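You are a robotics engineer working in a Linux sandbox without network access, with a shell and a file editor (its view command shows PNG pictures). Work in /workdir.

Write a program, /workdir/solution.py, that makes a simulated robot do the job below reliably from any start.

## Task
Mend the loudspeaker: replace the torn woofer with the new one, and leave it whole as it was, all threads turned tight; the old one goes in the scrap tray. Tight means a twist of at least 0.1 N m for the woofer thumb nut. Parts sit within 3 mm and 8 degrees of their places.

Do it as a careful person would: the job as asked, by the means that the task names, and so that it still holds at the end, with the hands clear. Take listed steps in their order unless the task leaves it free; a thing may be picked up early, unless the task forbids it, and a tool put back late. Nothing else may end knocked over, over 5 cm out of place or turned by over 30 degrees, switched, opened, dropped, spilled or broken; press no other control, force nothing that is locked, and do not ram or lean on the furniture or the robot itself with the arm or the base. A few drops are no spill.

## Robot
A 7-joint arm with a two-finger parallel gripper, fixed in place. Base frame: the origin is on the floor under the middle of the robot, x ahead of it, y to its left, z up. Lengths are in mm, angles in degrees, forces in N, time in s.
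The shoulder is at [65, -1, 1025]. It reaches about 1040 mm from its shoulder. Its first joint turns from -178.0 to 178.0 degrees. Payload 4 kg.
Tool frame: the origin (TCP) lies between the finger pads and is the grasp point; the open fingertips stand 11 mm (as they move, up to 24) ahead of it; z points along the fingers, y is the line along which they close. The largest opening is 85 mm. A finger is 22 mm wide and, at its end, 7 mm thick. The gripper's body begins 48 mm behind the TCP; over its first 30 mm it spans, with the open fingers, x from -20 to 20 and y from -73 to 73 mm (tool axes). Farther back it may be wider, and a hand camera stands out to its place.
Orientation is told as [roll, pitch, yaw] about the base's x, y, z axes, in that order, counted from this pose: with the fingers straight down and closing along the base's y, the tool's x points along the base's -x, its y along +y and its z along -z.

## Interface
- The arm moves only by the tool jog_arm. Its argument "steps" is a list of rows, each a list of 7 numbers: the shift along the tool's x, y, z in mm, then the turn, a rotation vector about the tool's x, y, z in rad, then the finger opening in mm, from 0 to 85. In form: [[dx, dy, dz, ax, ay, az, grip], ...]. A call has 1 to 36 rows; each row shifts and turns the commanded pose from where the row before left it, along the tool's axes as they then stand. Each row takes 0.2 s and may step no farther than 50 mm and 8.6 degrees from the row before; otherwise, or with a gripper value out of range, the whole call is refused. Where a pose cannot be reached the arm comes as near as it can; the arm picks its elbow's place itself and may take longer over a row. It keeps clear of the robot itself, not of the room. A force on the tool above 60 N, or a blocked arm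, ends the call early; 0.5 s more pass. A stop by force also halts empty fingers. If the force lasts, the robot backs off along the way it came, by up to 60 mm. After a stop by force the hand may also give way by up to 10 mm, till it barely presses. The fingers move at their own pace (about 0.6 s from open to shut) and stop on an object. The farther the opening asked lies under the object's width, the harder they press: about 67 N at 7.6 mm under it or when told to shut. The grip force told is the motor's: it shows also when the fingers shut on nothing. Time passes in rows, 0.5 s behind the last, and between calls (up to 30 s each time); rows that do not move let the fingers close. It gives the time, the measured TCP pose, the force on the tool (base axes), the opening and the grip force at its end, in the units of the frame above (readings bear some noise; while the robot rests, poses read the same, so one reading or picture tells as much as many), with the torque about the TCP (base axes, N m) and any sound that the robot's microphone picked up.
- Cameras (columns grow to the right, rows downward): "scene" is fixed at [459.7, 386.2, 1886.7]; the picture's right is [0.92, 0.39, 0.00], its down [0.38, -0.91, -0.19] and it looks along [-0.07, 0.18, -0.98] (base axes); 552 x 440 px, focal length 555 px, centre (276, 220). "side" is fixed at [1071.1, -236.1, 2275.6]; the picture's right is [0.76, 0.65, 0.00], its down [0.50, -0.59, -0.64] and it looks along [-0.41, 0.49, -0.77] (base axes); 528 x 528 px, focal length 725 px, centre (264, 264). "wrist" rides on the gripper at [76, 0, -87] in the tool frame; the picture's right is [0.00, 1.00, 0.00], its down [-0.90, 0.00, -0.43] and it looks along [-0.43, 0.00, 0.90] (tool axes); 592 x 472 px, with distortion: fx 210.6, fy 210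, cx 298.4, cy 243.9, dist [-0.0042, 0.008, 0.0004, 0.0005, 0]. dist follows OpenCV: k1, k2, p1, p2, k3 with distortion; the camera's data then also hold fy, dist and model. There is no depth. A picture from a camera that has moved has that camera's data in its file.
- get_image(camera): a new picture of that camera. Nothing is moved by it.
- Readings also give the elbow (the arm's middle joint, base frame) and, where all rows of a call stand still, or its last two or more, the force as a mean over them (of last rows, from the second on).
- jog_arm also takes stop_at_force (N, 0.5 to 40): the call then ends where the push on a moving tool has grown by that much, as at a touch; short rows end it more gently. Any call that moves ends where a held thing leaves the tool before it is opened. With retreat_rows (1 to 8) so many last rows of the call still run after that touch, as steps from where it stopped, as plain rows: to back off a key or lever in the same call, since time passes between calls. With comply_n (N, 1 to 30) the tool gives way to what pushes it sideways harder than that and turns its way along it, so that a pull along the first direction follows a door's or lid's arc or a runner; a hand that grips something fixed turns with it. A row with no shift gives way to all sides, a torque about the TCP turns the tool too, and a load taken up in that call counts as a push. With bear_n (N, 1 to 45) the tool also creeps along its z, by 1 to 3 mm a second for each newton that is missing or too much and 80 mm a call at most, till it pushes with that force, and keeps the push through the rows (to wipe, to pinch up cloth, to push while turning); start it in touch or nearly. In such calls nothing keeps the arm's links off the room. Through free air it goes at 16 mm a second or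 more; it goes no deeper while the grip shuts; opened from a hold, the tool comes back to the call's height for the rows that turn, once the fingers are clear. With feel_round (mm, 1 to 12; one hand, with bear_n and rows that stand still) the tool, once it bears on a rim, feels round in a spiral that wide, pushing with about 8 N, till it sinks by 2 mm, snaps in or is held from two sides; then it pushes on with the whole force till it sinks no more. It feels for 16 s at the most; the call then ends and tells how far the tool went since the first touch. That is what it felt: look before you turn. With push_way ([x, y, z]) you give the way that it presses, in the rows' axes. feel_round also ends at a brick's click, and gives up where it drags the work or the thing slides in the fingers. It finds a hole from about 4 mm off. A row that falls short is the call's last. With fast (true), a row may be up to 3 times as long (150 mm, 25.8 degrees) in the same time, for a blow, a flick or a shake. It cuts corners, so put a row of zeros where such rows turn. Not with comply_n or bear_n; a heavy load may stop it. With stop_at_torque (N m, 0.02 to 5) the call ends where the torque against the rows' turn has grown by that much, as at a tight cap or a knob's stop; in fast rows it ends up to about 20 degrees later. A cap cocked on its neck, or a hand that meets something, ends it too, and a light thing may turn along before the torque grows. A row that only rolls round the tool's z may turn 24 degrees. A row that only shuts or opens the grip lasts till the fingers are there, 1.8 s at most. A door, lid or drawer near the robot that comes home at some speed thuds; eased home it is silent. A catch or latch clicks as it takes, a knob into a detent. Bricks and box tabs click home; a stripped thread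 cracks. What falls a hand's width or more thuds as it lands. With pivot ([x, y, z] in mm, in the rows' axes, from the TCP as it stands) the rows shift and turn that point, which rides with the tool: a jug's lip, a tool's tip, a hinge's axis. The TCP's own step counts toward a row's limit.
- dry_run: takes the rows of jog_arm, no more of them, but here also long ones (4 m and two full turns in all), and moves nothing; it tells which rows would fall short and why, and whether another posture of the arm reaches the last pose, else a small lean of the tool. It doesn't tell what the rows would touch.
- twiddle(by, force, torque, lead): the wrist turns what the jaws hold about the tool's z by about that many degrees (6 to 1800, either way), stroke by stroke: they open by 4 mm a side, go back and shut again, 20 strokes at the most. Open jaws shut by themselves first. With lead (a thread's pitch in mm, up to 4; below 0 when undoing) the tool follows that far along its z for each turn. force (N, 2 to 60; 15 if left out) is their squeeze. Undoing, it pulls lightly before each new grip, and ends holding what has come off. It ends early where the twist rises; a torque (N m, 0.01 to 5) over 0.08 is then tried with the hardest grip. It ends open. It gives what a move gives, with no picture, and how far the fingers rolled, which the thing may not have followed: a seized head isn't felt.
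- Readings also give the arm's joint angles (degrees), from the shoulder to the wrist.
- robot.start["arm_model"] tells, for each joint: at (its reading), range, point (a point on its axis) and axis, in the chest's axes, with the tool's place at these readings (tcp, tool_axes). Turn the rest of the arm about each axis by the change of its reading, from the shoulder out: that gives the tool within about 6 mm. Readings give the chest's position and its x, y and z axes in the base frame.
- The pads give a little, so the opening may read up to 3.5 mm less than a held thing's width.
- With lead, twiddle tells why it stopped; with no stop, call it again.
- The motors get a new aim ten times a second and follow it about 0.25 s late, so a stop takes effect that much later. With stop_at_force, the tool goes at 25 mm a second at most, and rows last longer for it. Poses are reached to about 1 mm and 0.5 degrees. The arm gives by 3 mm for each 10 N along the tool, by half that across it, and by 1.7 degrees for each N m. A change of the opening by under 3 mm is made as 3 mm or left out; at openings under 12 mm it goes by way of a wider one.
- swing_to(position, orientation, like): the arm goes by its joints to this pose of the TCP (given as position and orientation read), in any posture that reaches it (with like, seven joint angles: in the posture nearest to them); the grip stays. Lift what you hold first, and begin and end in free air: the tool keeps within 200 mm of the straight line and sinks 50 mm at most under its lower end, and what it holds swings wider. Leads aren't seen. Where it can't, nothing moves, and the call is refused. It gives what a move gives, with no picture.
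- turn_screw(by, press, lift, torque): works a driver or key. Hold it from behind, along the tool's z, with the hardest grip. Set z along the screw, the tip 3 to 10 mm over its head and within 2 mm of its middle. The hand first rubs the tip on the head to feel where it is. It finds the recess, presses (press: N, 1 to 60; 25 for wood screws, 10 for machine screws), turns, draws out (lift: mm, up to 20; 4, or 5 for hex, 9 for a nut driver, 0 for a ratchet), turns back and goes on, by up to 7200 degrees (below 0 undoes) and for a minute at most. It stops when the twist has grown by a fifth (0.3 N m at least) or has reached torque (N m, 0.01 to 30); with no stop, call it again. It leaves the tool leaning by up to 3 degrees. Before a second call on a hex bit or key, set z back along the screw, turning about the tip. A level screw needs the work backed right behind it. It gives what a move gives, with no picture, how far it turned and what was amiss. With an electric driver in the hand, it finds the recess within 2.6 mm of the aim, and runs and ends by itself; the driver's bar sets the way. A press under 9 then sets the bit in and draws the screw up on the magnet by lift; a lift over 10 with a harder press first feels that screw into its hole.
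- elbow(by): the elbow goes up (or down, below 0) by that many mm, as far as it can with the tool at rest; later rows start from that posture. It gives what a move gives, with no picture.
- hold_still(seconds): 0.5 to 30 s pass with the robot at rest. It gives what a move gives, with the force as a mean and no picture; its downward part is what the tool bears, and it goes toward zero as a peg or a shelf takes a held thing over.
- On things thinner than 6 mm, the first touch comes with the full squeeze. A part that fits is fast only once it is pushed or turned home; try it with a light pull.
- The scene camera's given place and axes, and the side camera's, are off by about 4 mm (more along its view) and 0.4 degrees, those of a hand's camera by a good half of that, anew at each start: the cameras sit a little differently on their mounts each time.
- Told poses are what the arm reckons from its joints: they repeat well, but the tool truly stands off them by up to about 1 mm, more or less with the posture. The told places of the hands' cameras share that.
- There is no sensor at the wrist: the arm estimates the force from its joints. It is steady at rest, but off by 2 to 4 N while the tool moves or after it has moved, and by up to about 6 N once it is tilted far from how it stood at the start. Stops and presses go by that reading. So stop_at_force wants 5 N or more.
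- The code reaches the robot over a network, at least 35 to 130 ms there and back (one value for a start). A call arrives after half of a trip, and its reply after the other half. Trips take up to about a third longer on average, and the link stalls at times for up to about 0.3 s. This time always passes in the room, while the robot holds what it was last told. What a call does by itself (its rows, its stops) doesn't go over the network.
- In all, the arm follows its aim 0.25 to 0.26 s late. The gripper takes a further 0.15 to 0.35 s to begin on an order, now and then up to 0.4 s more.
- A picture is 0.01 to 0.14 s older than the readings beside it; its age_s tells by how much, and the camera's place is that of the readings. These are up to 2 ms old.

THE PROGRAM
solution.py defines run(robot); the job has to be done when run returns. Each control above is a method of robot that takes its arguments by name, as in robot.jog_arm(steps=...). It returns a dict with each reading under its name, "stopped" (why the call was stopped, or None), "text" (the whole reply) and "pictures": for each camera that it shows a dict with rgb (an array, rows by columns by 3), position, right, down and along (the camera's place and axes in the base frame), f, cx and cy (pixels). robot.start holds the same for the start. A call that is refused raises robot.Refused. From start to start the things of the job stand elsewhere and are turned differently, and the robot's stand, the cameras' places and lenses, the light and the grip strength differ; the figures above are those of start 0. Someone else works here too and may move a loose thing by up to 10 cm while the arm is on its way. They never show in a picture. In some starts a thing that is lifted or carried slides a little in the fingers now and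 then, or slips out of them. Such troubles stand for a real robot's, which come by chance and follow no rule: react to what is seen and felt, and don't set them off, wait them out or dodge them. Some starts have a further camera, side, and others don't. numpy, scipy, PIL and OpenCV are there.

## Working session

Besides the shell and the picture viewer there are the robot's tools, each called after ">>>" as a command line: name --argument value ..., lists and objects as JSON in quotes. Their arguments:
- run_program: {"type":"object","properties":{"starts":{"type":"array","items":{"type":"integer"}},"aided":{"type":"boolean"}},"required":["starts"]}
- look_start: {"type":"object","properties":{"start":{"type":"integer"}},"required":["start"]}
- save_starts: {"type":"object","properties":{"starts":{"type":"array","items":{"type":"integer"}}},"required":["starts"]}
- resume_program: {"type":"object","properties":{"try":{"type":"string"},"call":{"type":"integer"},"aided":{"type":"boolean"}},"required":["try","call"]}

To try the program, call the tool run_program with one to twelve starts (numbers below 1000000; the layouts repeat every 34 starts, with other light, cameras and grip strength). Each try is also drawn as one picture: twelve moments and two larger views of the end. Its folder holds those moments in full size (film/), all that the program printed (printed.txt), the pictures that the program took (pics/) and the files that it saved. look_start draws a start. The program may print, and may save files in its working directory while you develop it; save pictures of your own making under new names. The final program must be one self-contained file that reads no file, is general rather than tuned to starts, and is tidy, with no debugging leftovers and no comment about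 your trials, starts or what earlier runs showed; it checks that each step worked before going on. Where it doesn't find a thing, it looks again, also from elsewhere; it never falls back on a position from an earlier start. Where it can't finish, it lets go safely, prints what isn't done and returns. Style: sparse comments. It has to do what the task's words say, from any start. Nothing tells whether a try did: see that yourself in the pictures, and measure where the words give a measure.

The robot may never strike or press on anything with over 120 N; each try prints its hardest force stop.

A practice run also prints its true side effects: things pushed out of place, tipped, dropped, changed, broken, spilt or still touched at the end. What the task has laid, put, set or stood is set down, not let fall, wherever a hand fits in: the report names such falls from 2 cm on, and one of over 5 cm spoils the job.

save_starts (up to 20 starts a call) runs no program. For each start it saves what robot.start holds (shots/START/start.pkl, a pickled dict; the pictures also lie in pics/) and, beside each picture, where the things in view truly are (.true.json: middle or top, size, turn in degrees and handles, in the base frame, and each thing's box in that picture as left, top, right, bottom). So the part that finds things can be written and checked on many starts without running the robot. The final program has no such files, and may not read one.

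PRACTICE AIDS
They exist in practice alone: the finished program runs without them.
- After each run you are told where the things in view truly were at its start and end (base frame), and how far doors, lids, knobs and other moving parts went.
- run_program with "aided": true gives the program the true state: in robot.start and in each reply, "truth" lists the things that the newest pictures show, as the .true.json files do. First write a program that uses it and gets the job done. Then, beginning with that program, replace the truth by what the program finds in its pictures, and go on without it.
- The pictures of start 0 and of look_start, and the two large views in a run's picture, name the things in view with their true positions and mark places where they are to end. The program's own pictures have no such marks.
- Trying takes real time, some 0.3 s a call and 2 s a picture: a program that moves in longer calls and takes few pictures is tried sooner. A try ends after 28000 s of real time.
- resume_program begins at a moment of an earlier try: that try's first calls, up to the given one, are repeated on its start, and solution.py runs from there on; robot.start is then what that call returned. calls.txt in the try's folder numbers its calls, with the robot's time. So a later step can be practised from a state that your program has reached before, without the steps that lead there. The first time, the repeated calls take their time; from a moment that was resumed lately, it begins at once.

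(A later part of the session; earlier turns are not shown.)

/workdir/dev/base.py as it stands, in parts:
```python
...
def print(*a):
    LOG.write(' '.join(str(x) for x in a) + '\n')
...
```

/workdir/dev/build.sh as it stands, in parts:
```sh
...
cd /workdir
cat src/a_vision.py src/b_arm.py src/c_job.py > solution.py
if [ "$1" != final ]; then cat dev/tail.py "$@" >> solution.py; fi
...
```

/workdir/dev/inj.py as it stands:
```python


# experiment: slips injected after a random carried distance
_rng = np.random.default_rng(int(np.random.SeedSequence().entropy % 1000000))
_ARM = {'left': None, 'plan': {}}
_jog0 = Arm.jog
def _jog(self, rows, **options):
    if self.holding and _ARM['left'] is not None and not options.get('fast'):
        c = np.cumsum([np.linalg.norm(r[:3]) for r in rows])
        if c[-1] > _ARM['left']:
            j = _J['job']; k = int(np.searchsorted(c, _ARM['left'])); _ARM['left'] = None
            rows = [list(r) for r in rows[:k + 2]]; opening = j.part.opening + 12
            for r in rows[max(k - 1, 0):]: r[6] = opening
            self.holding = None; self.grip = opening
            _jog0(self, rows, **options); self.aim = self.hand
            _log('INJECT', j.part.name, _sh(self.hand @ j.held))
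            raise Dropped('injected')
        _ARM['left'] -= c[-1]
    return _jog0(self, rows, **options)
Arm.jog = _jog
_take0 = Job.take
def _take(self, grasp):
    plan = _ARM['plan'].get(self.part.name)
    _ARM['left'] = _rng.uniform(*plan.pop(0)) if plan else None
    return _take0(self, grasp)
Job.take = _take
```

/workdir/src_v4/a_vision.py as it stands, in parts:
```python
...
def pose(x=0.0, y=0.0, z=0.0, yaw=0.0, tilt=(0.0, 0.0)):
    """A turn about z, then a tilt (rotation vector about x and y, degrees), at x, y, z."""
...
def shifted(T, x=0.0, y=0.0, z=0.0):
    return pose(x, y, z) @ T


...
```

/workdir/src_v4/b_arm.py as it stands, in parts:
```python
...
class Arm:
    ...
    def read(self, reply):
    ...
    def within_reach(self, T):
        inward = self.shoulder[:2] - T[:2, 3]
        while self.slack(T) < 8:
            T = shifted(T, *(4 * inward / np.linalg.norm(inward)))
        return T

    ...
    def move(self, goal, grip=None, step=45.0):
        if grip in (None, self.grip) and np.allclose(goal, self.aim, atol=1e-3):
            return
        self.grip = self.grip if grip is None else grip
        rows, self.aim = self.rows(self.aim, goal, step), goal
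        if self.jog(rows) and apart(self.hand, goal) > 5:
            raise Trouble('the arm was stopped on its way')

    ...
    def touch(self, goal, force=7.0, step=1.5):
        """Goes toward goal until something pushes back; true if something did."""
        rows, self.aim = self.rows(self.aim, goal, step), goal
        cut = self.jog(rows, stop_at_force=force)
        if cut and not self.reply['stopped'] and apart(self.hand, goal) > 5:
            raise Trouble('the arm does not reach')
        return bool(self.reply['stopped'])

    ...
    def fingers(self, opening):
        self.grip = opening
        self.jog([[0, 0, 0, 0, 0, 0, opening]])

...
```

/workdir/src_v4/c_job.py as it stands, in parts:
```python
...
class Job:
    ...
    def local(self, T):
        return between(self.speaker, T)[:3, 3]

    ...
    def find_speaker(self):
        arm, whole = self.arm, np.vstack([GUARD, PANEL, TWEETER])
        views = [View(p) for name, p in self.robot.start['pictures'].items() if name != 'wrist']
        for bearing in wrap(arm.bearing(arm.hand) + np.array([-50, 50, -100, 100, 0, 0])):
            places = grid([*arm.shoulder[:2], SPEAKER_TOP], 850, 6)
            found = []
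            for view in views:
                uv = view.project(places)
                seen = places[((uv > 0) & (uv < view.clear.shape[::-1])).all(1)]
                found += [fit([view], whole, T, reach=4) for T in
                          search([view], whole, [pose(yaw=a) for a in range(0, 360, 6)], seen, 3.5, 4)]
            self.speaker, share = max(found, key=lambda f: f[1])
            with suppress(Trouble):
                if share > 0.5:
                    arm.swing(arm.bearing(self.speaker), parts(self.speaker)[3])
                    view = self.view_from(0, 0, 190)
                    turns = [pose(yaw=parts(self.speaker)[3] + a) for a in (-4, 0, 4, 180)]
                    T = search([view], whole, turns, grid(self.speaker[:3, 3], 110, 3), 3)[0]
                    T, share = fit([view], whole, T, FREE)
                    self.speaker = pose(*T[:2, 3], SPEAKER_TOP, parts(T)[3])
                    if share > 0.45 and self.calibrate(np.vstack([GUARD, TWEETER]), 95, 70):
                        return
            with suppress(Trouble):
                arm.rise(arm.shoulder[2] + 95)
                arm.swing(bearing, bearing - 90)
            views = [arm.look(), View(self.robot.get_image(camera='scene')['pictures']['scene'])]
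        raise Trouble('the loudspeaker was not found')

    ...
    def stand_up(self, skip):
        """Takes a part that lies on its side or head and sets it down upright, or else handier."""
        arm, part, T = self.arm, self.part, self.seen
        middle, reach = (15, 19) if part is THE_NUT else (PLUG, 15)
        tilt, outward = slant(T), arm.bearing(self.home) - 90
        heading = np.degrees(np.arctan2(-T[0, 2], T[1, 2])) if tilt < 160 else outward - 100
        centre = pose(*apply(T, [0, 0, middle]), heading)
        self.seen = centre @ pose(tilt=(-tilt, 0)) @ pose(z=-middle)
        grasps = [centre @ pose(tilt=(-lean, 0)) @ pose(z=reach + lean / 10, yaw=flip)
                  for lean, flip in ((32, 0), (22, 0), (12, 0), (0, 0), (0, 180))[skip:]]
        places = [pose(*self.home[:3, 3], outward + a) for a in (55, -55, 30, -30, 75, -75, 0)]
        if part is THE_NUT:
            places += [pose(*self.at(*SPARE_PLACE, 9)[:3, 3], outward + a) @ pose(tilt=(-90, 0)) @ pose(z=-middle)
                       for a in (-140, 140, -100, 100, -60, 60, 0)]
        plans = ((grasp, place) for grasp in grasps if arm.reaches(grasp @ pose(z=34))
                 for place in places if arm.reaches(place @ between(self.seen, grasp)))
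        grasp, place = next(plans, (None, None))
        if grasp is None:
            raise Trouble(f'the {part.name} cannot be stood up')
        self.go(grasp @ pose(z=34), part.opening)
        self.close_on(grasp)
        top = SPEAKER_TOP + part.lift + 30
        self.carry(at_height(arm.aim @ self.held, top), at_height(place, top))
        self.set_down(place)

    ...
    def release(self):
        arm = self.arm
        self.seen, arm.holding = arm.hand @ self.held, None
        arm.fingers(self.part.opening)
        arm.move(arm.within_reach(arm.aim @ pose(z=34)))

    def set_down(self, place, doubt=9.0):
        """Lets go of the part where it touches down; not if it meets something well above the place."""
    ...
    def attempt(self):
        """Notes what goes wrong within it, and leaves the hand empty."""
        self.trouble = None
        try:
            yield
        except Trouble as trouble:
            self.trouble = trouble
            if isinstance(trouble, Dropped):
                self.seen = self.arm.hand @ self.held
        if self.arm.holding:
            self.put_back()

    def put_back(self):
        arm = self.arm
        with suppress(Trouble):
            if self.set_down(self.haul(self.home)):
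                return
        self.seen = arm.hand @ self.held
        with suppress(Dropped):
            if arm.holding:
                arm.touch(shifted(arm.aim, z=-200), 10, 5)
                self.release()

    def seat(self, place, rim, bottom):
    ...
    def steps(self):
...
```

```bash
cd /workdir && python3 - <<'EOF'
p='src/c_job.py'
s=open(p).read()
def rep(a,b):
    global s
    assert s.count(a)==1,(s.count(a),a)
    s=s.replace(a,b)
rep("for a in (-140, 140, -100, 100, -60, 60, 0)]","for a in (-100, 100, -120, 120, -70, 70, 0)]")
rep("""        arm.fingers(self.part.opening)
        arm.move(arm.within_reach(arm.aim @ pose(z=34)))
""","""        arm.fingers(self.part.opening)
        with suppress(Trouble):
            arm.move(arm.within_reach(arm.aim @ pose(z=34)))
""")
rep("""                self.seen = self.arm.hand @ self.held
        if self.arm.holding:
""","""                self.seen = self.arm.hand @ self.held
                self.arm.fingers(self.part.opening)
        if self.arm.holding:
""")
rep("""        self.seen = arm.hand @ self.held
        with suppress(Dropped):
            if arm.holding:
                arm.touch(shifted(arm.aim, z=-200), 10, 5)
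                self.release()
""","""        with suppress(Trouble):
            if arm.holding:
                arm.touch(shifted(arm.aim, z=-200), 10, 5)
        self.release()
""")
open(p,'w').write(s)
EOF
cat > dev/x7.py <<'EOF'
def _run0(robot):
    job = Job(robot)
    plans = {'taking the guard off': {'guard': [(25, 520)]}, 'scrapping the old woofer': {'old woofer': [(25, 430)]},
             'fitting the new woofer': {'new woofer': [(25, 380)]}, 'fitting the guard': {'guard': [(25, 560)]}}
    for name, step in job.steps():
        _ARM['plan'] = plans.get(name, {})
        try: step()
        except Trouble as e:
            print('FAILED', name, e)
            if name != 'scrapping the old woofer' or job.arm.holding or job.local(job.seen)[0] < 200: return
    print('done')
EOF
dev/build.sh dev/inj.py dev/x7.py && python3 dev/mock.py | tail -5; grep -E "^! " /tmp/mock/log.txt | cut -c1-100 | sort | uniq -c
```

```text
1176 solution.py
done
      2 !  seat Dropped injected
```

>>> run_program --starts '[1,2,4,7,10,12,15,19,22,26,28,32]' --aided true

```text
start 1: the program ran to its end; ended at 1872 s after 706 calls; force stops 0; side effects: none; picture: runs/024_start1/film.png
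truly, at the start (base frame, mm): new woofer middle [-13.0, 656.0, 790.0], turned -93.0 degrees; woofer thumb nut middle [173.0, 533.0, 872.0], turned 0.0 degrees; woofer thumb nut middle [173.0, 637.0, 872.0], turned 0.0 degrees; woofer thumb nut middle [277.0, 533.0, 872.0], turned 0.0 degrees; woofer thumb nut middle [277.0, 637.0, 872.0], turned 0.0 degrees; speaker guard middle [225.0, 585.0, 878.0], turned 0.0 degrees; torn woofer middle [225.0, 585.0, 840.0], turned 0.0 degrees; scrap tray top [530.0, 600.0, 763.0], turned 0.0 degrees
truly, at the end (base frame, mm): new woofer middle [226.0, 586.0, 840.0], turned -90.0 degrees; woofer thumb nut middle [173.0, 534.0, 872.0], turned -92.0 degrees; woofer thumb nut middle [173.0, 638.0, 872.0], turned -4.0 degrees; woofer thumb nut middle [277.0, 533.0, 872.0], turned -92.0 degrees; woofer thumb nut middle [277.0, 637.0, 872.0], turned -5.0 degrees; speaker guard middle [225.0, 586.0, 878.0], turned 0.0 degrees; torn woofer middle [529.0, 600.0, 794.0], turned -91.0 degrees; scrap tray top [530.0, 600.0, 763.0], turned 0.0 degrees; loudspeaker middle [265.0, 585.0, 816.0], turned 0.0 degrees; repair board middle [240.0, 565.0, 754.0], turned 0.0 degrees; pencil middle [25.0, 790.0, 753.0], turned 0.0 degrees; scrap tray middle [530.0, 600.0, 771.0], turned 0.0 degrees; pencil middle [1.0, 790.0, 753.0], turned 0.0 degrees; pencil middle [-23.0, 790.0, 753.0], turned 0.0 degrees; pencil middle [-47.0, 790.0, 753.0], turned 0.0 degrees; speaker leaflet middle [575.0, 778.0, 893.0], turned 0.0 degrees
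truly, parts that move: heavy stapler lever turns from 0 (shut) to 32 (open) degrees: -0 at the start, -0 to -0 on the way, -0 at the end; label printer print key slides from 0 (shut) to 3 (open) mm: -0 at the start, -0 to -0 on the way, -0 at the end; postal scale tare key slides from 0 (shut) to 3 (open) mm: -0 at the start, -0 to -0 on the way, -0 at the end; postal scale power key slides from 0 (shut) to 3 (open) mm: -0 at the start, -0 to -0 on the way, -0 at the end; hole punch lever turns from 0 (shut) to 34 (open) degrees: -0 at the start, -0 to -0 on the way, -0 at the end; hole punch chad tray slides from 0 (shut) to 120 (open) mm: 0 at the start, 0 to 0 on the way, 0 at the end
done

start 2: the program ran to its end; ended at 2367 s after 805 calls; force stops 0; side effects: spk torn was dropped, not set down; picture: runs/024_start2/film.png
truly, at the start (base frame, mm): new woofer middle [410.0, 550.0, 790.0], turned 3.0 degrees; woofer thumb nut middle [464.0, 361.0, 872.0], turned -45.0 degrees; woofer thumb nut middle [537.0, 434.0, 872.0], turned -45.0 degrees; woofer thumb nut middle [537.0, 287.0, 872.0], turned -45.0 degrees; woofer thumb nut middle [611.0, 361.0, 872.0], turned -45.0 degrees; speaker guard middle [537.0, 361.0, 878.0], turned -45.0 degrees; torn woofer middle [537.0, 361.0, 840.0], turned -45.0 degrees; scrap tray top [764.0, 156.0, 763.0], turned -45.0 degrees; loudspeaker middle [566.0, 332.0, 816.0], turned -45.0 degrees; repair board middle [534.0, 336.0, 754.0], turned -45.0 degrees
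truly, at the end (base frame, mm): new woofer middle [538.0, 360.0, 840.0], turned 135.0 degrees; woofer thumb nut middle [464.0, 361.0, 872.0], turned -172.0 degrees; woofer thumb nut middle [537.0, 434.0, 872.0], turned 16.0 degrees; woofer thumb nut middle [537.0, 287.0, 872.0], turned -173.0 degrees; woofer thumb nut middle [611.0, 361.0, 872.0], turned -133.0 degrees; speaker guard middle [537.0, 361.0, 878.0], turned -45.0 degrees; torn woofer middle [781.0, 127.0, 805.0], turned -40.0 degrees; scrap tray top [768.0, 148.0, 763.0], turned -43.0 degrees; loudspeaker middle [566.0, 332.0, 816.0], turned -45.0 degrees; repair board middle [534.0, 336.0, 754.0], turned -45.0 degrees; pencil middle [541.0, 647.0, 753.0], turned -45.0 degrees; pencil middle [524.0, 664.0, 753.0], turned -45.0 degrees; scrap tray middle [768.0, 148.0, 771.0], turned -43.0 degrees; pencil middle [507.0, 681.0, 753.0], turned -45.0 degrees; pencil middle [490.0, 698.0, 753.0], turned -45.0 degrees; speaker leaflet middle [922.0, 250.0, 893.0], turned -45.0 degrees
truly, parts that move: heavy stapler lever turns from 0 (shut) to 32 (open) degrees: -0 at the start, -0 to -0 on the way, -0 at the end; postal scale tare key slides from 0 (shut) to 3 (open) mm: -0 at the start, -0 to -0 on the way, -0 at the end; label printer print key slides from 0 (shut) to 3 (open) mm: -0 at the start, -0 to -0 on the way, -0 at the end; hole punch lever turns from 0 (shut) to 34 (open) degrees: -0 at the start, -0 to -0 on the way, -0 at the end
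FAILED scrapping the old woofer the old woofer cannot be got at
done

start 4: the program ran to its end; ended at 1804 s after 680 calls; force stops 0; side effects: none; picture: runs/024_start4/film.png
truly, at the start (base frame, mm): new woofer middle [5.0, 562.0, 790.0], turned -140.0 degrees; woofer thumb nut middle [173.0, 533.0, 872.0], turned 0.0 degrees; woofer thumb nut middle [173.0, 637.0, 872.0], turned 0.0 degrees; woofer thumb nut middle [277.0, 533.0, 872.0], turned 0.0 degrees; woofer thumb nut middle [277.0, 637.0, 872.0], turned 0.0 degrees; speaker guard middle [225.0, 585.0, 878.0], turned 0.0 degrees; torn woofer middle [225.0, 585.0, 840.0], turned 0.0 degrees; scrap tray top [530.0, 600.0, 763.0], turned 0.0 degrees; loudspeaker middle [265.0, 585.0, 816.0], turned 0.0 degrees; repair board middle [240.0, 565.0, 754.0], turned 0.0 degrees
truly, at the end (base frame, mm): new woofer middle [226.0, 583.0, 840.0], turned -179.0 degrees; woofer thumb nut middle [174.0, 531.0, 872.0], turned -9.0 degrees; woofer thumb nut middle [173.0, 635.0, 872.0], turned 0.0 degrees; woofer thumb nut middle [278.0, 531.0, 872.0], turned -20.0 degrees; woofer thumb nut middle [277.0, 635.0, 872.0], turned 1.0 degrees; speaker guard middle [225.0, 583.0, 878.0], turned 0.0 degrees; torn woofer middle [530.0, 601.0, 794.0], turned -1.0 degrees; scrap tray top [530.0, 599.0, 763.0], turned 0.0 degrees; loudspeaker middle [265.0, 583.0, 816.0], turned 0.0 degrees; repair board middle [240.0, 564.0, 754.0], turned 0.0 degrees; pencil middle [25.0, 790.0, 753.0], turned 0.0 degrees; scrap tray middle [530.0, 599.0, 771.0], turned 0.0 degrees; pencil middle [1.0, 790.0, 753.0], turned 0.0 degrees; pencil middle [-23.0, 790.0, 753.0], turned 0.0 degrees; pencil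 middle [-47.0, 790.0, 753.0], turned 0.0 degrees; speaker leaflet middle [575.0, 778.0, 893.0], turned 0.0 degrees
truly, parts that move: heavy stapler lever turns from 0 (shut) to 32 (open) degrees: -0 at the start, -0 to -0 on the way, -0 at the end; label printer print key slides from 0 (shut) to 3 (open) mm: -0 at the start, -0 to -0 on the way, -0 at the end; postal scale tare key slides from 0 (shut) to 3 (open) mm: -0 at the start, -0 to -0 on the way, -0 at the end; postal scale power key slides from 0 (shut) to 3 (open) mm: -0 at the start, -0 to -0 on the way, -0 at the end; hole punch lever turns from 0 (shut) to 34 (open) degrees: -0 at the start, -0 to -0 on the way, -0 at the end; adding machine power key slides from 0 (shut) to 3 (open) mm: -0 at the start, -0 to -0 on the way, -0 at the end
done

start 7: the program ran to its end; ended at 1944 s after 699 calls; force stops 0; side effects: none; picture: runs/024_start7/film.png
truly, at the start (base frame, mm): new woofer middle [280.0, 348.0, 790.0], turned -179.0 degrees; woofer thumb nut middle [393.0, 219.0, 872.0], turned -45.0 degrees; woofer thumb nut middle [467.0, 293.0, 872.0], turned -45.0 degrees; woofer thumb nut middle [467.0, 146.0, 872.0], turned -45.0 degrees; woofer thumb nut middle [540.0, 219.0, 872.0], turned -45.0 degrees; speaker guard middle [467.0, 219.0, 878.0], turned -45.0 degrees; torn woofer middle [467.0, 219.0, 840.0], turned -45.0 degrees; scrap tray top [693.0, 14.0, 763.0], turned -45.0 degrees
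truly, at the end (base frame, mm): new woofer middle [468.0, 217.0, 840.0], turned -135.0 degrees; woofer thumb nut middle [394.0, 219.0, 872.0], turned 169.0 degrees; woofer thumb nut middle [468.0, 292.0, 872.0], turned 176.0 degrees; woofer thumb nut middle [468.0, 145.0, 872.0], turned 142.0 degrees; woofer thumb nut middle [542.0, 219.0, 872.0], turned 176.0 degrees; speaker guard middle [468.0, 219.0, 878.0], turned -45.0 degrees; torn woofer middle [693.0, 15.0, 794.0], turned -45.0 degrees; scrap tray top [693.0, 14.0, 763.0], turned -45.0 degrees; loudspeaker middle [496.0, 190.0, 816.0], turned -45.0 degrees; repair board middle [464.0, 194.0, 754.0], turned -45.0 degrees; pencil middle [470.0, 506.0, 753.0], turned -45.0 degrees; scrap tray middle [693.0, 14.0, 771.0], turned -45.0 degrees; pencil middle [453.0, 523.0, 753.0], turned -45.0 degrees; pencil middle [436.0, 540.0, 753.0], turned -45.0 degrees; pencil middle [419.0, 557.0, 753.0], turned -45.0 degrees; speaker leaflet middle [851.0, 109.0, 893.0], turned -45.0 degrees
truly, parts that move: heavy stapler lever turns from 0 (shut) to 32 (open) degrees: -0 at the start, -0 to -0 on the way, -0 at the end; label printer print key slides from 0 (shut) to 3 (open) mm: -0 at the start, -0 to -0 on the way, -0 at the end; postal scale tare key slides from 0 (shut) to 3 (open) mm: -0 at the start, -0 to -0 on the way, -0 at the end; postal scale power key slides from 0 (shut) to 3 (open) mm: -0 at the start, -0 to -0 on the way, -0 at the end; hole punch lever turns from 0 (shut) to 34 (open) degrees: -0 at the start, -0 to -0 on the way, -0 at the end
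done

start 10: the program ran to its end; ended at 1927 s after 731 calls; force stops 0; side effects: none; picture: runs/024_start10/film.png
truly, at the start (base frame, mm): new woofer middle [417.0, 537.0, 790.0], turned 109.0 degrees; woofer thumb nut middle [464.0, 361.0, 872.0], turned -45.0 degrees; woofer thumb nut middle [537.0, 434.0, 872.0], turned -45.0 degrees; woofer thumb nut middle [537.0, 287.0, 872.0], turned -45.0 degrees; woofer thumb nut middle [611.0, 361.0, 872.0], turned -45.0 degrees; speaker guard middle [537.0, 361.0, 878.0], turned -45.0 degrees; torn woofer middle [537.0, 361.0, 840.0], turned -45.0 degrees; scrap tray top [764.0, 156.0, 763.0], turned -45.0 degrees
truly, at the end (base frame, mm): new woofer middle [537.0, 360.0, 840.0], turned 135.0 degrees; woofer thumb nut middle [464.0, 360.0, 872.0], turned -136.0 degrees; woofer thumb nut middle [537.0, 433.0, 872.0], turned -28.0 degrees; woofer thumb nut middle [537.0, 286.0, 872.0], turned -137.0 degrees; woofer thumb nut middle [611.0, 360.0, 872.0], turned -53.0 degrees; speaker guard middle [537.0, 360.0, 878.0], turned -45.0 degrees; torn woofer middle [765.0, 156.0, 794.0], turned -135.0 degrees; scrap tray top [764.0, 155.0, 763.0], turned -45.0 degrees; loudspeaker middle [565.0, 331.0, 816.0], turned -45.0 degrees; repair board middle [534.0, 336.0, 754.0], turned -45.0 degrees; pencil middle [541.0, 647.0, 753.0], turned -45.0 degrees; scrap tray middle [764.0, 155.0, 771.0], turned -45.0 degrees; pencil middle [524.0, 664.0, 753.0], turned -45.0 degrees; pencil middle [507.0, 681.0, 753.0], turned -45.0 degrees; pencil middle [490.0, 698.0, 753.0], turned -45.0 degrees; speaker leaflet middle [922.0, 250.0, 893.0], turned -45.0 degrees
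truly, parts that move: heavy stapler lever turns from 0 (shut) to 32 (open) degrees: -0 at the start, -0 to -0 on the way, -0 at the end; label printer print key slides from 0 (shut) to 3 (open) mm: -0 at the start, -0 to -0 on the way, -0 at the end; postal scale tare key slides from 0 (shut) to 3 (open) mm: -0 at the start, -0 to -0 on the way, -0 at the end; postal scale power key slides from 0 (shut) to 3 (open) mm: -0 at the start, -0 to -0 on the way, -0 at the end; hole punch lever turns from 0 (shut) to 34 (open) degrees: -0 at the start, -0 to -0 on the way, -0 at the end; hole punch chad tray slides from 0 (shut) to 120 (open) mm: 0 at the start, 0 to 0 on the way, 0 at the end; adding machine power key slides from 0 (shut) to 3 (open) mm: -0 at the start, -0 to -0 on the way, -0 at the end
done

start 12: the program ran to its end; ended at 1756 s after 623 calls; force stops 0; side effects: none; picture: runs/024_start12/film.png
truly, at the start (base frame, mm): new woofer middle [325.0, 420.0, 790.0], turned -142.0 degrees; woofer thumb nut middle [428.0, 325.0, 872.0], turned -45.0 degrees; woofer thumb nut middle [502.0, 399.0, 872.0], turned -45.0 degrees; woofer thumb nut middle [502.0, 252.0, 872.0], turned -45.0 degrees; woofer thumb nut middle [576.0, 325.0, 872.0], turned -45.0 degrees; speaker guard middle [502.0, 325.0, 878.0], turned -45.0 degrees; torn woofer middle [502.0, 325.0, 840.0], turned -45.0 degrees; scrap tray top [728.0, 120.0, 763.0], turned -45.0 degrees
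truly, at the end (base frame, mm): new woofer middle [502.0, 325.0, 840.0], turned -135.0 degrees; woofer thumb nut middle [428.0, 325.0, 872.0], turned 149.0 degrees; woofer thumb nut middle [501.0, 398.0, 872.0], turned 162.0 degrees; woofer thumb nut middle [501.0, 251.0, 872.0], turned 150.0 degrees; woofer thumb nut middle [575.0, 325.0, 872.0], turned 176.0 degrees; speaker guard middle [501.0, 325.0, 878.0], turned -45.0 degrees; torn woofer middle [728.0, 122.0, 794.0], turned -45.0 degrees; scrap tray top [728.0, 120.0, 763.0], turned -45.0 degrees; loudspeaker middle [530.0, 296.0, 816.0], turned -45.0 degrees; repair board middle [498.0, 300.0, 754.0], turned -45.0 degrees; pencil middle [506.0, 612.0, 753.0], turned -45.0 degrees; scrap tray middle [728.0, 120.0, 771.0], turned -45.0 degrees; pencil middle [489.0, 629.0, 753.0], turned -45.0 degrees; pencil middle [472.0, 646.0, 753.0], turned -45.0 degrees; pencil middle [455.0, 663.0, 753.0], turned -45.0 degrees; speaker leaflet middle [886.0, 215.0, 893.0], turned -45.0 degrees
truly, parts that move: heavy stapler lever turns from 0 (shut) to 32 (open) degrees: -0 at the start, -0 to -0 on the way, -0 at the end; label printer print key slides from 0 (shut) to 3 (open) mm: -0 at the start, -0 to -0 on the way, -0 at the end; postal scale tare key slides from 0 (shut) to 3 (open) mm: -0 at the start, -0 to -0 on the way, -0 at the end; hole punch lever turns from 0 (shut) to 34 (open) degrees: -0 at the start, -0 to -0 on the way, -0 at the end; adding machine three key slides from 0 (shut) to 3 (open) mm: -0 at the start, -0 to -0 on the way, -0 at the end; adding machine plus key slides from 0 (shut) to 3 (open) mm: -0 at the start, -0 to -0 on the way, -0 at the end; adding machine five key slides from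 0 (shut) to 3 (open) mm: -0 at the start, -0 to -0 on the way, -0 at the end; adding machine six key slides from 0 (shut) to 3 (open) mm: -0 at the start, -0 to -0 on the way, -0 at the end
done

start 15: the program ran to its end; ended at 1932 s after 768 calls; force stops 0; side effects: none; picture: runs/024_start15/film.png
truly, at the start (base frame, mm): new woofer middle [286.0, 347.0, 790.0], turned -105.0 degrees; woofer thumb nut middle [428.0, 255.0, 872.0], turned -45.0 degrees; woofer thumb nut middle [502.0, 328.0, 872.0], turned -45.0 degrees; woofer thumb nut middle [502.0, 181.0, 872.0], turned -45.0 degrees; woofer thumb nut middle [576.0, 255.0, 872.0], turned -45.0 degrees; speaker guard middle [502.0, 255.0, 878.0], turned -45.0 degrees; torn woofer middle [502.0, 255.0, 840.0], turned -45.0 degrees; scrap tray top [728.0, 50.0, 763.0], turned -45.0 degrees; loudspeaker middle [530.0, 226.0, 816.0], turned -45.0 degrees; repair board middle [498.0, 230.0, 754.0], turned -45.0 degrees; pencil middle [506.0, 541.0, 753.0], turned -45.0 degrees
truly, at the end (base frame, mm): new woofer middle [502.0, 255.0, 840.0], turned -135.0 degrees; woofer thumb nut middle [427.0, 255.0, 872.0], turned 178.0 degrees; woofer thumb nut middle [501.0, 328.0, 872.0], turned -152.0 degrees; woofer thumb nut middle [501.0, 181.0, 872.0], turned 148.0 degrees; woofer thumb nut middle [574.0, 255.0, 872.0], turned 35.0 degrees; speaker guard middle [501.0, 255.0, 878.0], turned -45.0 degrees; torn woofer middle [728.0, 52.0, 794.0], turned -45.0 degrees; scrap tray top [728.0, 50.0, 763.0], turned -45.0 degrees; loudspeaker middle [529.0, 226.0, 816.0], turned -45.0 degrees; repair board middle [498.0, 230.0, 754.0], turned -45.0 degrees; pencil middle [506.0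, 541.0, 753.0], turned -45.0 degrees; scrap tray middle [728.0, 50.0, 771.0], turned -45.0 degrees; pencil middle [489.0, 558.0, 753.0], turned -45.0 degrees; pencil middle [472.0, 575.0, 753.0], turned -45.0 degrees; pencil middle [455.0, 592.0, 753.0], turned -45.0 degrees; speaker leaflet middle [886.0, 144.0, 893.0], turned -45.0 degrees
truly, parts that move: heavy stapler lever turns from 0 (shut) to 32 (open) degrees: -0 at the start, -0 to -0 on the way, -0 at the end; label printer print key slides from 0 (shut) to 3 (open) mm: -0 at the start, -0 to -0 on the way, -0 at the end; postal scale tare key slides from 0 (shut) to 3 (open) mm: -0 at the start, -0 to -0 on the way, -0 at the end; postal scale power key slides from 0 (shut) to 3 (open) mm: -0 at the start, -0 to -0 on the way, -0 at the end; hole punch lever turns from 0 (shut) to 34 (open) degrees: -0 at the start, -0 to -0 on the way, -0 at the end; hole punch chad tray slides from 0 (shut) to 120 (open) mm: 0 at the start, 0 to 0 on the way, 0 at the end; adding machine power key slides from 0 (shut) to 3 (open) mm: -0 at the start, -0 to -0 on the way, -0 at the end
done

start 19: the program ran to its end; ended at 1759 s after 651 calls; force stops 0; side effects: none; picture: runs/024_start19/film.png
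truly, at the start (base frame, mm): new woofer middle [434.0, 470.0, 790.0], turned 23.0 degrees; woofer thumb nut middle [535.0, 290.0, 872.0], turned -45.0 degrees; woofer thumb nut middle [608.0, 364.0, 872.0], turned -45.0 degrees; woofer thumb nut middle [608.0, 216.0, 872.0], turned -45.0 degrees; woofer thumb nut middle [682.0, 290.0, 872.0], turned -45.0 degrees; speaker guard middle [608.0, 290.0, 878.0], turned -45.0 degrees; torn woofer middle [608.0, 290.0, 840.0], turned -45.0 degrees; scrap tray top [834.0, 85.0, 763.0], turned -45.0 degrees; loudspeaker middle [636.0, 262.0, 816.0], turned -45.0 degrees; repair board middle [605.0, 265.0, 754.0], turned -45.0 degrees
truly, at the end (base frame, mm): new woofer middle [607.0, 290.0, 840.0], turned 45.0 degrees; woofer thumb nut middle [534.0, 290.0, 872.0], turned -138.0 degrees; woofer thumb nut middle [608.0, 363.0, 872.0], turned -60.0 degrees; woofer thumb nut middle [608.0, 216.0, 872.0], turned -65.0 degrees; woofer thumb nut middle [681.0, 290.0, 872.0], turned -55.0 degrees; speaker guard middle [608.0, 290.0, 878.0], turned -45.0 degrees; torn woofer middle [834.0, 87.0, 794.0], turned -45.0 degrees; scrap tray top [834.0, 85.0, 763.0], turned -45.0 degrees; loudspeaker middle [636.0, 262.0, 816.0], turned -45.0 degrees; repair board middle [605.0, 265.0, 754.0], turned -45.0 degrees; pencil middle [612.0, 576.0, 753.0], turned -45.0 degrees; scrap tray middle [834.0, 85.0, 771.0], turned -45.0 degrees; pencil middle [595.0, 593.0, 753.0], turned -45.0 degrees; pencil middle [578.0, 610.0, 753.0], turned -45.0 degrees; pencil middle [561.0, 627.0, 753.0], turned -45.0 degrees; speaker leaflet middle [992.0, 180.0, 893.0], turned -45.0 degrees
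truly, parts that move: heavy stapler lever turns from 0 (shut) to 32 (open) degrees: -0 at the start, -0 to -0 on the way, -0 at the end; label printer print key slides from 0 (shut) to 3 (open) mm: -0 at the start, -0 to -0 on the way, -0 at the end; postal scale tare key slides from 0 (shut) to 3 (open) mm: -0 at the start, -0 to -0 on the way, -0 at the end; postal scale power key slides from 0 (shut) to 3 (open) mm: -0 at the start, -0 to -0 on the way, -0 at the end; hole punch lever turns from 0 (shut) to 34 (open) degrees: -0 at the start, -0 to -0 on the way, -0 at the end; adding machine zero key slides from 0 (shut) to 3 (open) mm: -0 at the start, -0 to -0 on the way, -0 at the end; adding machine total key slides from 0 (shut) to 3 (open) mm: -0 at the start, -0 to -0 on the way, -0 at the end; adding machine one key slides from 0 (shut) to 3 (open) mm: -0 at the start, -0 to -0 on the way, -0 at the end
done

start 22: the program ran to its end; ended at 1771 s after 666 calls; force stops 0; side effects: spk torn was dropped, not set down; picture: runs/024_start22/film.png
truly, at the start (base frame, mm): new woofer middle [10.0, 427.0, 790.0], turned 118.0 degrees; woofer thumb nut middle [173.0, 433.0, 872.0], turned 0.0 degrees; woofer thumb nut middle [173.0, 537.0, 872.0], turned 0.0 degrees; woofer thumb nut middle [277.0, 433.0, 872.0], turned 0.0 degrees; woofer thumb nut middle [277.0, 537.0, 872.0], turned 0.0 degrees; speaker guard middle [225.0, 485.0, 878.0], turned 0.0 degrees; torn woofer middle [225.0, 485.0, 840.0], turned 0.0 degrees; scrap tray top [530.0, 500.0, 763.0], turned 0.0 degrees; label cassette middle [-120.0, 670.0, 774.0], turned 0.0 degrees
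truly, at the end (base frame, mm): new woofer middle [226.0, 484.0, 840.0], turned 90.0 degrees; woofer thumb nut middle [173.0, 433.0, 872.0], turned -78.0 degrees; woofer thumb nut middle [173.0, 537.0, 872.0], turned -21.0 degrees; woofer thumb nut middle [277.0, 433.0, 872.0], turned -94.0 degrees; woofer thumb nut middle [277.0, 537.0, 872.0], turned -3.0 degrees; speaker guard middle [225.0, 485.0, 878.0], turned 0.0 degrees; torn woofer middle [529.0, 503.0, 794.0], turned 0.0 degrees; scrap tray top [530.0, 500.0, 763.0], turned 0.0 degrees; loudspeaker middle [265.0, 485.0, 816.0], turned 0.0 degrees; repair board middle [240.0, 465.0, 754.0], turned 0.0 degrees; pencil middle [25.0, 690.0, 753.0], turned 0.0 degrees; scrap tray middle [530.0, 500.0, 771.0], turned 0.0 degrees; pencil middle [1.0, 690.0, 753.0], turned 0.0 degrees; pencil middle [-23.0, 690.0, 753.0], turned 0.0 degrees; pencil middle [-47.0, 690.0, 753.0], turned 0.0 degrees; speaker leaflet middle [575.0, 679.0, 893.0], turned 0.0 degrees
truly, parts that move: heavy stapler lever turns from 0 (shut) to 32 (open) degrees: -0 at the start, -0 to -0 on the way, -0 at the end; label printer print key slides from 0 (shut) to 3 (open) mm: -0 at the start, -0 to -0 on the way, -0 at the end; postal scale tare key slides from 0 (shut) to 3 (open) mm: -0 at the start, -0 to -0 on the way, -0 at the end; postal scale power key slides from 0 (shut) to 3 (open) mm: -0 at the start, -0 to -0 on the way, -0 at the end; hole punch lever turns from 0 (shut) to 34 (open) degrees: -0 at the start, -0 to -0 on the way, -0 at the end; adding machine power key slides from 0 (shut) to 3 (open) mm: -0 at the start, -0 to -0 on the way, -0 at the end; hole punch chad tray slides from 0 (shut) to 120 (open) mm: 0 at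 the start, 0 to 0 on the way, 0 at the end
done

start 26: the program ran to its end; ended at 1765 s after 682 calls; force stops 0; side effects: none; picture: runs/024_start26/film.png
truly, at the start (base frame, mm): new woofer middle [319.0, 436.0, 790.0], turned -146.0 degrees; woofer thumb nut middle [358.0, 255.0, 872.0], turned -45.0 degrees; woofer thumb nut middle [431.0, 328.0, 872.0], turned -45.0 degrees; woofer thumb nut middle [431.0, 181.0, 872.0], turned -45.0 degrees; woofer thumb nut middle [505.0, 255.0, 872.0], turned -45.0 degrees; speaker guard middle [431.0, 255.0, 878.0], turned -45.0 degrees; torn woofer middle [431.0, 255.0, 840.0], turned -45.0 degrees; scrap tray top [658.0, 49.0, 763.0], turned -45.0 degrees
truly, at the end (base frame, mm): new woofer middle [431.0, 255.0, 840.0], turned -135.0 degrees; woofer thumb nut middle [357.0, 255.0, 872.0], turned -128.0 degrees; woofer thumb nut middle [431.0, 329.0, 872.0], turned -56.0 degrees; woofer thumb nut middle [431.0, 182.0, 872.0], turned -84.0 degrees; woofer thumb nut middle [504.0, 255.0, 872.0], turned -42.0 degrees; speaker guard middle [431.0, 255.0, 878.0], turned -45.0 degrees; torn woofer middle [657.0, 51.0, 794.0], turned -135.0 degrees; scrap tray top [657.0, 50.0, 763.0], turned -45.0 degrees; loudspeaker middle [459.0, 227.0, 816.0], turned -45.0 degrees; repair board middle [428.0, 230.0, 754.0], turned -45.0 degrees; pencil middle [435.0, 541.0, 753.0], turned -45.0 degrees; scrap tray middle [657.0, 50.0, 771.0], turned -45.0 degrees; pencil middle [418.0, 558.0, 753.0], turned -45.0 degrees; pencil middle [401.0, 575.0, 753.0], turned -45.0 degrees; pencil middle [384.0, 592.0, 753.0], turned -45.0 degrees; speaker leaflet middle [816.0, 144.0, 893.0], turned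 -45.0 degrees
truly, parts that move: heavy stapler lever turns from 0 (shut) to 32 (open) degrees: -0 at the start, -0 to -0 on the way, -0 at the end; hole punch lever turns from 0 (shut) to 34 (open) degrees: -0 at the start, -0 to -0 on the way, -0 at the end; adding machine one key slides from 0 (shut) to 3 (open) mm: -0 at the start, -0 to -0 on the way, -0 at the end; adding machine two key slides from 0 (shut) to 3 (open) mm: -0 at the start, -0 to -0 on the way, -0 at the end; adding machine three key slides from 0 (shut) to 3 (open) mm: -0 at the start, -0 to -0 on the way, -0 at the end; adding machine plus key slides from 0 (shut) to 3 (open) mm: -0 at the start, -0 to -0 on the way, -0 at the end; adding machine four key slides from 0 (shut) to 3 (open) mm: -0 at the start, -0 to -0 on the way, -0 at the end; label printer print key slides from 0 (shut) to 3 (open) mm: -0 at the start, -0 to -0 on the way, -0 at the end
done

start 28: the program ran to its end; ended at 1830 s after 691 calls; force stops 0; side effects: none; picture: runs/024_start28/film.png
truly, at the start (base frame, mm): new woofer middle [34.0, 645.0, 790.0], turned 93.0 degrees; woofer thumb nut middle [173.0, 483.0, 872.0], turned 0.0 degrees; woofer thumb nut middle [173.0, 587.0, 872.0], turned 0.0 degrees; woofer thumb nut middle [277.0, 483.0, 872.0], turned 0.0 degrees; woofer thumb nut middle [277.0, 587.0, 872.0], turned 0.0 degrees; speaker guard middle [225.0, 535.0, 878.0], turned 0.0 degrees; torn woofer middle [225.0, 535.0, 840.0], turned 0.0 degrees; scrap tray top [530.0, 550.0, 763.0], turned 0.0 degrees; loudspeaker middle [265.0, 535.0, 816.0], turned 0.0 degrees; repair board middle [240.0, 515.0, 754.0], turned 0.0 degrees
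truly, at the end (base frame, mm): new woofer middle [226.0, 535.0, 840.0], turned 90.0 degrees; woofer thumb nut middle [174.0, 483.0, 872.0], turned -104.0 degrees; woofer thumb nut middle [174.0, 587.0, 872.0], turned -27.0 degrees; woofer thumb nut middle [278.0, 483.0, 872.0], turned -134.0 degrees; woofer thumb nut middle [278.0, 587.0, 872.0], turned -84.0 degrees; speaker guard middle [226.0, 535.0, 878.0], turned 0.0 degrees; torn woofer middle [529.0, 552.0, 794.0], turned 0.0 degrees; scrap tray top [530.0, 550.0, 763.0], turned 0.0 degrees; loudspeaker middle [266.0, 535.0, 816.0], turned 0.0 degrees; repair board middle [240.0, 515.0, 754.0], turned 0.0 degrees; pencil middle [25.0, 740.0, 753.0], turned 0.0 degrees; scrap tray middle [530.0, 550.0, 771.0], turned 0.0 degrees; pencil middle [1.0, 740.0, 753.0], turned 0.0 degrees; pencil middle [-23.0, 740.0, 753.0], turned 0.0 degrees; pencil middle [-47.0, 740.0, 753.0], turned 0.0 degrees; speaker leaflet middle [575.0, 728.0, 893.0], turned 0.0 degrees
truly, parts that move: heavy stapler lever turns from 0 (shut) to 32 (open) degrees: -0 at the start, -0 to -0 on the way, -0 at the end; label printer print key slides from 0 (shut) to 3 (open) mm: -0 at the start, -0 to -0 on the way, -0 at the end; postal scale tare key slides from 0 (shut) to 3 (open) mm: -0 at the start, -0 to -0 on the way, -0 at the end; postal scale power key slides from 0 (shut) to 3 (open) mm: -0 at the start, -0 to -0 on the way, -0 at the end; hole punch lever turns from 0 (shut) to 34 (open) degrees: -0 at the start, -0 to -0 on the way, -0 at the end; adding machine plus key slides from 0 (shut) to 3 (open) mm: -0 at the start, -0 to -0 on the way, -0 at the end; adding machine minus key slides from 0 (shut) to 3 (open) mm: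 -0 at the start, -0 to -0 on the way, -0 at the end; adding machine nine key slides from 0 (shut) to 3 (open) mm: -0 at the start, -0 to -0 on the way, -0 at the end
done

start 32: the program ran to its end; ended at 1933 s after 721 calls; force stops 0; side effects: none; picture: runs/024_start32/film.png
truly, at the start (base frame, mm): new woofer middle [449.0, 540.0, 790.0], turned 144.0 degrees; woofer thumb nut middle [499.0, 325.0, 872.0], turned -45.0 degrees; woofer thumb nut middle [573.0, 399.0, 872.0], turned -45.0 degrees; woofer thumb nut middle [573.0, 252.0, 872.0], turned -45.0 degrees; woofer thumb nut middle [646.0, 325.0, 872.0], turned -45.0 degrees; speaker guard middle [573.0, 325.0, 878.0], turned -45.0 degrees; torn woofer middle [573.0, 325.0, 840.0], turned -45.0 degrees; scrap tray top [799.0, 120.0, 763.0], turned -45.0 degrees
truly, at the end (base frame, mm): new woofer middle [575.0, 325.0, 840.0], turned 135.0 degrees; woofer thumb nut middle [501.0, 326.0, 872.0], turned -159.0 degrees; woofer thumb nut middle [575.0, 399.0, 872.0], turned -61.0 degrees; woofer thumb nut middle [575.0, 252.0, 872.0], turned -178.0 degrees; woofer thumb nut middle [648.0, 326.0, 872.0], turned -67.0 degrees; speaker guard middle [575.0, 326.0, 878.0], turned -45.0 degrees; torn woofer middle [801.0, 122.0, 794.0], turned -45.0 degrees; scrap tray top [800.0, 120.0, 763.0], turned -45.0 degrees; loudspeaker middle [603.0, 297.0, 816.0], turned -45.0 degrees; repair board middle [570.0, 301.0, 754.0], turned -45.0 degrees; pencil middle [576.0, 612.0, 753.0], turned -45.0 degrees; scrap tray middle [800.0, 120.0, 771.0], turned -45.0 degrees; pencil middle [559.0, 629.0, 753.0], turned -45.0 degrees; pencil middle [542.0, 646.0, 753.0], turned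 -45.0 degrees; pencil middle [525.0, 662.0, 753.0], turned -45.0 degrees; heavy stapler lever middle [814.0, 652.0, 954.0], turned to -0.0 degrees (shut 0.0, open 32.0)
truly, parts that move: heavy stapler lever turns from 0 (shut) to 32 (open) degrees: -0 at the start, -0 to -0 on the way, -0 at the end; label printer print key slides from 0 (shut) to 3 (open) mm: -0 at the start, -0 to -0 on the way, -0 at the end; postal scale tare key slides from 0 (shut) to 3 (open) mm: -0 at the start, -0 to -0 on the way, -0 at the end; postal scale power key slides from 0 (shut) to 3 (open) mm: -0 at the start, -0 to -0 on the way, -0 at the end; hole punch lever turns from 0 (shut) to 34 (open) degrees: -0 at the start, -0 to -0 on the way, -0 at the end; hole punch chad tray slides from 0 (shut) to 120 (open) mm: 0 at the start, 0 to 0 on the way, 0 at the end
done
```

```bash
cd /workdir; cat runs/024_start*/log.txt | grep -E "^! " | sed -E 's/ +/ /g' | sort | uniq -c | sort -rn; for s in 2 22; do echo == $s; sed -n '/> scrap_woofer/,/> fit_woofer/p' runs/024_start$s/log.txt | grep -E "INJECT|^! |= find|= stand_up|= set_down|= take|= bring" | sed -E 's/ +/ /g' | cut -c1-150 | head -24; done; grep -h "INJECT old" runs/024_start*/log.txt
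```

```text
     23 ! seat Dropped injected
     12 ! stand_up Trouble the old woofer cannot be stood up
      5 ! set_down Dropped injected
      1 ! seat Trouble the nut does not go into place
      1 ! seat Dropped it slipped out of the fingers
      1 ! scrap_woofer Trouble the old woofer cannot be got at
      1 ! locate Trouble the old woofer cannot be got at
      1 ! bring Trouble the old woofer cannot be got at
== 2
 = find tray (290.0 -0.0 -96.0 y-0.0 t-0.0,-0.0) -> (303.4 15.4 -96.0 y89.8 t-0.0,-0.0) 
 = take (-127.0 -637.9 -840.3 y12.2 t11.7,2.5) -> None held (0.0 0.4 -18.8 y32.9 t-12.1,-0.1)
INJECT old woofer (303.0 14.7 75.0 y0.0 t0.3,0.3)
 = find old woofer (303.0 14.7 75.0 y0.0 t0.3,0.3) -> (353.5 7.4 -43.6 y94.9 t-5.1,56.5) 
! stand_up Trouble the old woofer cannot be stood up
 = find old woofer (353.5 7.4 -43.6 y-84.9 t-5.1,56.5) -> (353.2 7.5 -43.2 y-85.2 t-5.1,56.5) 
! stand_up Trouble the old woofer cannot be stood up
 = find old woofer (353.2 7.5 -43.2 y-84.9 t-5.1,56.5) -> (353.3 7.4 -43.4 y-85.3 t-5.1,56.5) 
! stand_up Trouble the old woofer cannot be stood up
 = find old woofer (353.3 7.4 -43.4 y-84.9 t-5.1,56.5) -> (353.5 7.6 -44.9 y94.7 t-5.0,56.3) 
! stand_up Trouble the old woofer cannot be stood up
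 = find old woofer (353.5 7.6 -44.9 y-84.9 t-5.0,56.3) -> (353.2 7.4 -43.7 y94.7 t-5.1,56.4) 
! stand_up Trouble the old woofer cannot be stood up
 = find old woofer (353.2 7.4 -43.7 y-84.9 t-5.1,56.4) -> (353.5 7.5 -44.1 y-85.1 t-5.2,56.3) 
! stand_up Trouble the old woofer cannot be stood up
 = find old woofer (353.5 7.5 -44.1 y-84.8 t-5.2,56.3) -> (353.2 7.4 -44.0 y-85.3 t-5.0,56.4) 
! stand_up Trouble the old woofer cannot be stood up
 = find old woofer (353.2 7.4 -44.0 y-84.9 t-5.0,56.4) -> (353.3 7.7 -44.3 y94.7 t-5.1,56.3) 
! stand_up Trouble the old woofer cannot be stood up
 = find old woofer (353.3 7.7 -44.3 y-84.8 t-5.1,56.3) -> (353.3 7.7 -44.2 y-85.4 t-5.0,56.3) 
! stand_up Trouble the old woofer cannot be stood up
 = find old woofer (353.3 7.7 -44.2 y-84.9 t-5.0,56.3) -> (353.5 7.7 -44.5 y-85.3 t-5.0,56.3) 
! stand_up Trouble the old woofer cannot be stood up
 = find old woofer (353.5 7.7 -44.5 y-84.9 t-5.0,56.3) -> (353.4 7.6 -44.3 y-85.3 t-5.0,56.4) 
== 22
 = find tray (290.0 0.0 -96.0 y0.0 t0.0,0.0) -> (303.5 15.7 -96.0 y-0.4 t-0.0,0.0) 
 = take (-227.8 -484.3 -840.0 y-43.5 t2.9,-2.8) -> None held (0.0 -0.2 -18.7 y43.2 t-4.1,0.2)
INJECT old woofer (304.4 16.6 60.6 y-0.1 t-0.0,0.0)
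! set_down Dropped injected
 = find old woofer (304.4 16.6 60.6 y-0.1 t-0.0,0.0) -> (298.0 10.9 -45.2 y-0.6 t-0.6,-0.7) 
 = take (-227.8 -484.3 -840.0 y-43.5 t2.9,-2.8) -> None held (0.0 0.1 -20.0 y43.5 t-4.0,0.2)
 = set_down (303.5 15.7 -46.0 y0.0 t0.0,0.0) -> True 
 = find tray (303.5 15.7 -96.0 y-0.4 t-0.0,0.0) -> (303.6 15.6 -96.0 y-0.3 t-0.0,0.0) 
 = bring old woofer (-0.0 0.0 0.0 y0.0 t0.0,0.0) (303.5 15.7 -46.0 y0.0 t0.0,0.0) <function Job.scrap_woofer.<locals>.deli 50 (-227.8 -484.3 -840.0 y-
INJECT old woofer (82.3 4.2 73.7 y0.1 t-0.1,0.2)
INJECT old woofer (111.2 5.7 74.8 y0.0 t-0.1,0.3)
INJECT old woofer (192.6 10.3 75.4 y-0.2 t0.1,0.1)
INJECT old woofer (138.6 7.1 75.4 y-0.2 t-0.0,0.1)
INJECT old woofer (136.9 6.2 75.6 y0.0 t0.2,0.1)
INJECT old woofer (303.0 14.7 75.0 y0.0 t0.3,0.3)
INJECT old woofer (304.4 16.6 60.6 y-0.1 t-0.0,0.0)
INJECT old woofer (111.1 6.3 75.1 y0.0 t-0.2,0.1)
INJECT old woofer (303.8 14.3 15.1 y-0.4 t-0.2,0.1)
INJECT old woofer (303.3 15.4 75.1 y0.1 t-0.0,0.1)
INJECT old woofer (1.3 -0.4 75.0 y0.0 t-0.0,-0.0)
INJECT old woofer (302.6 16.9 31.1 y-0.1 t-0.1,-0.0)
```

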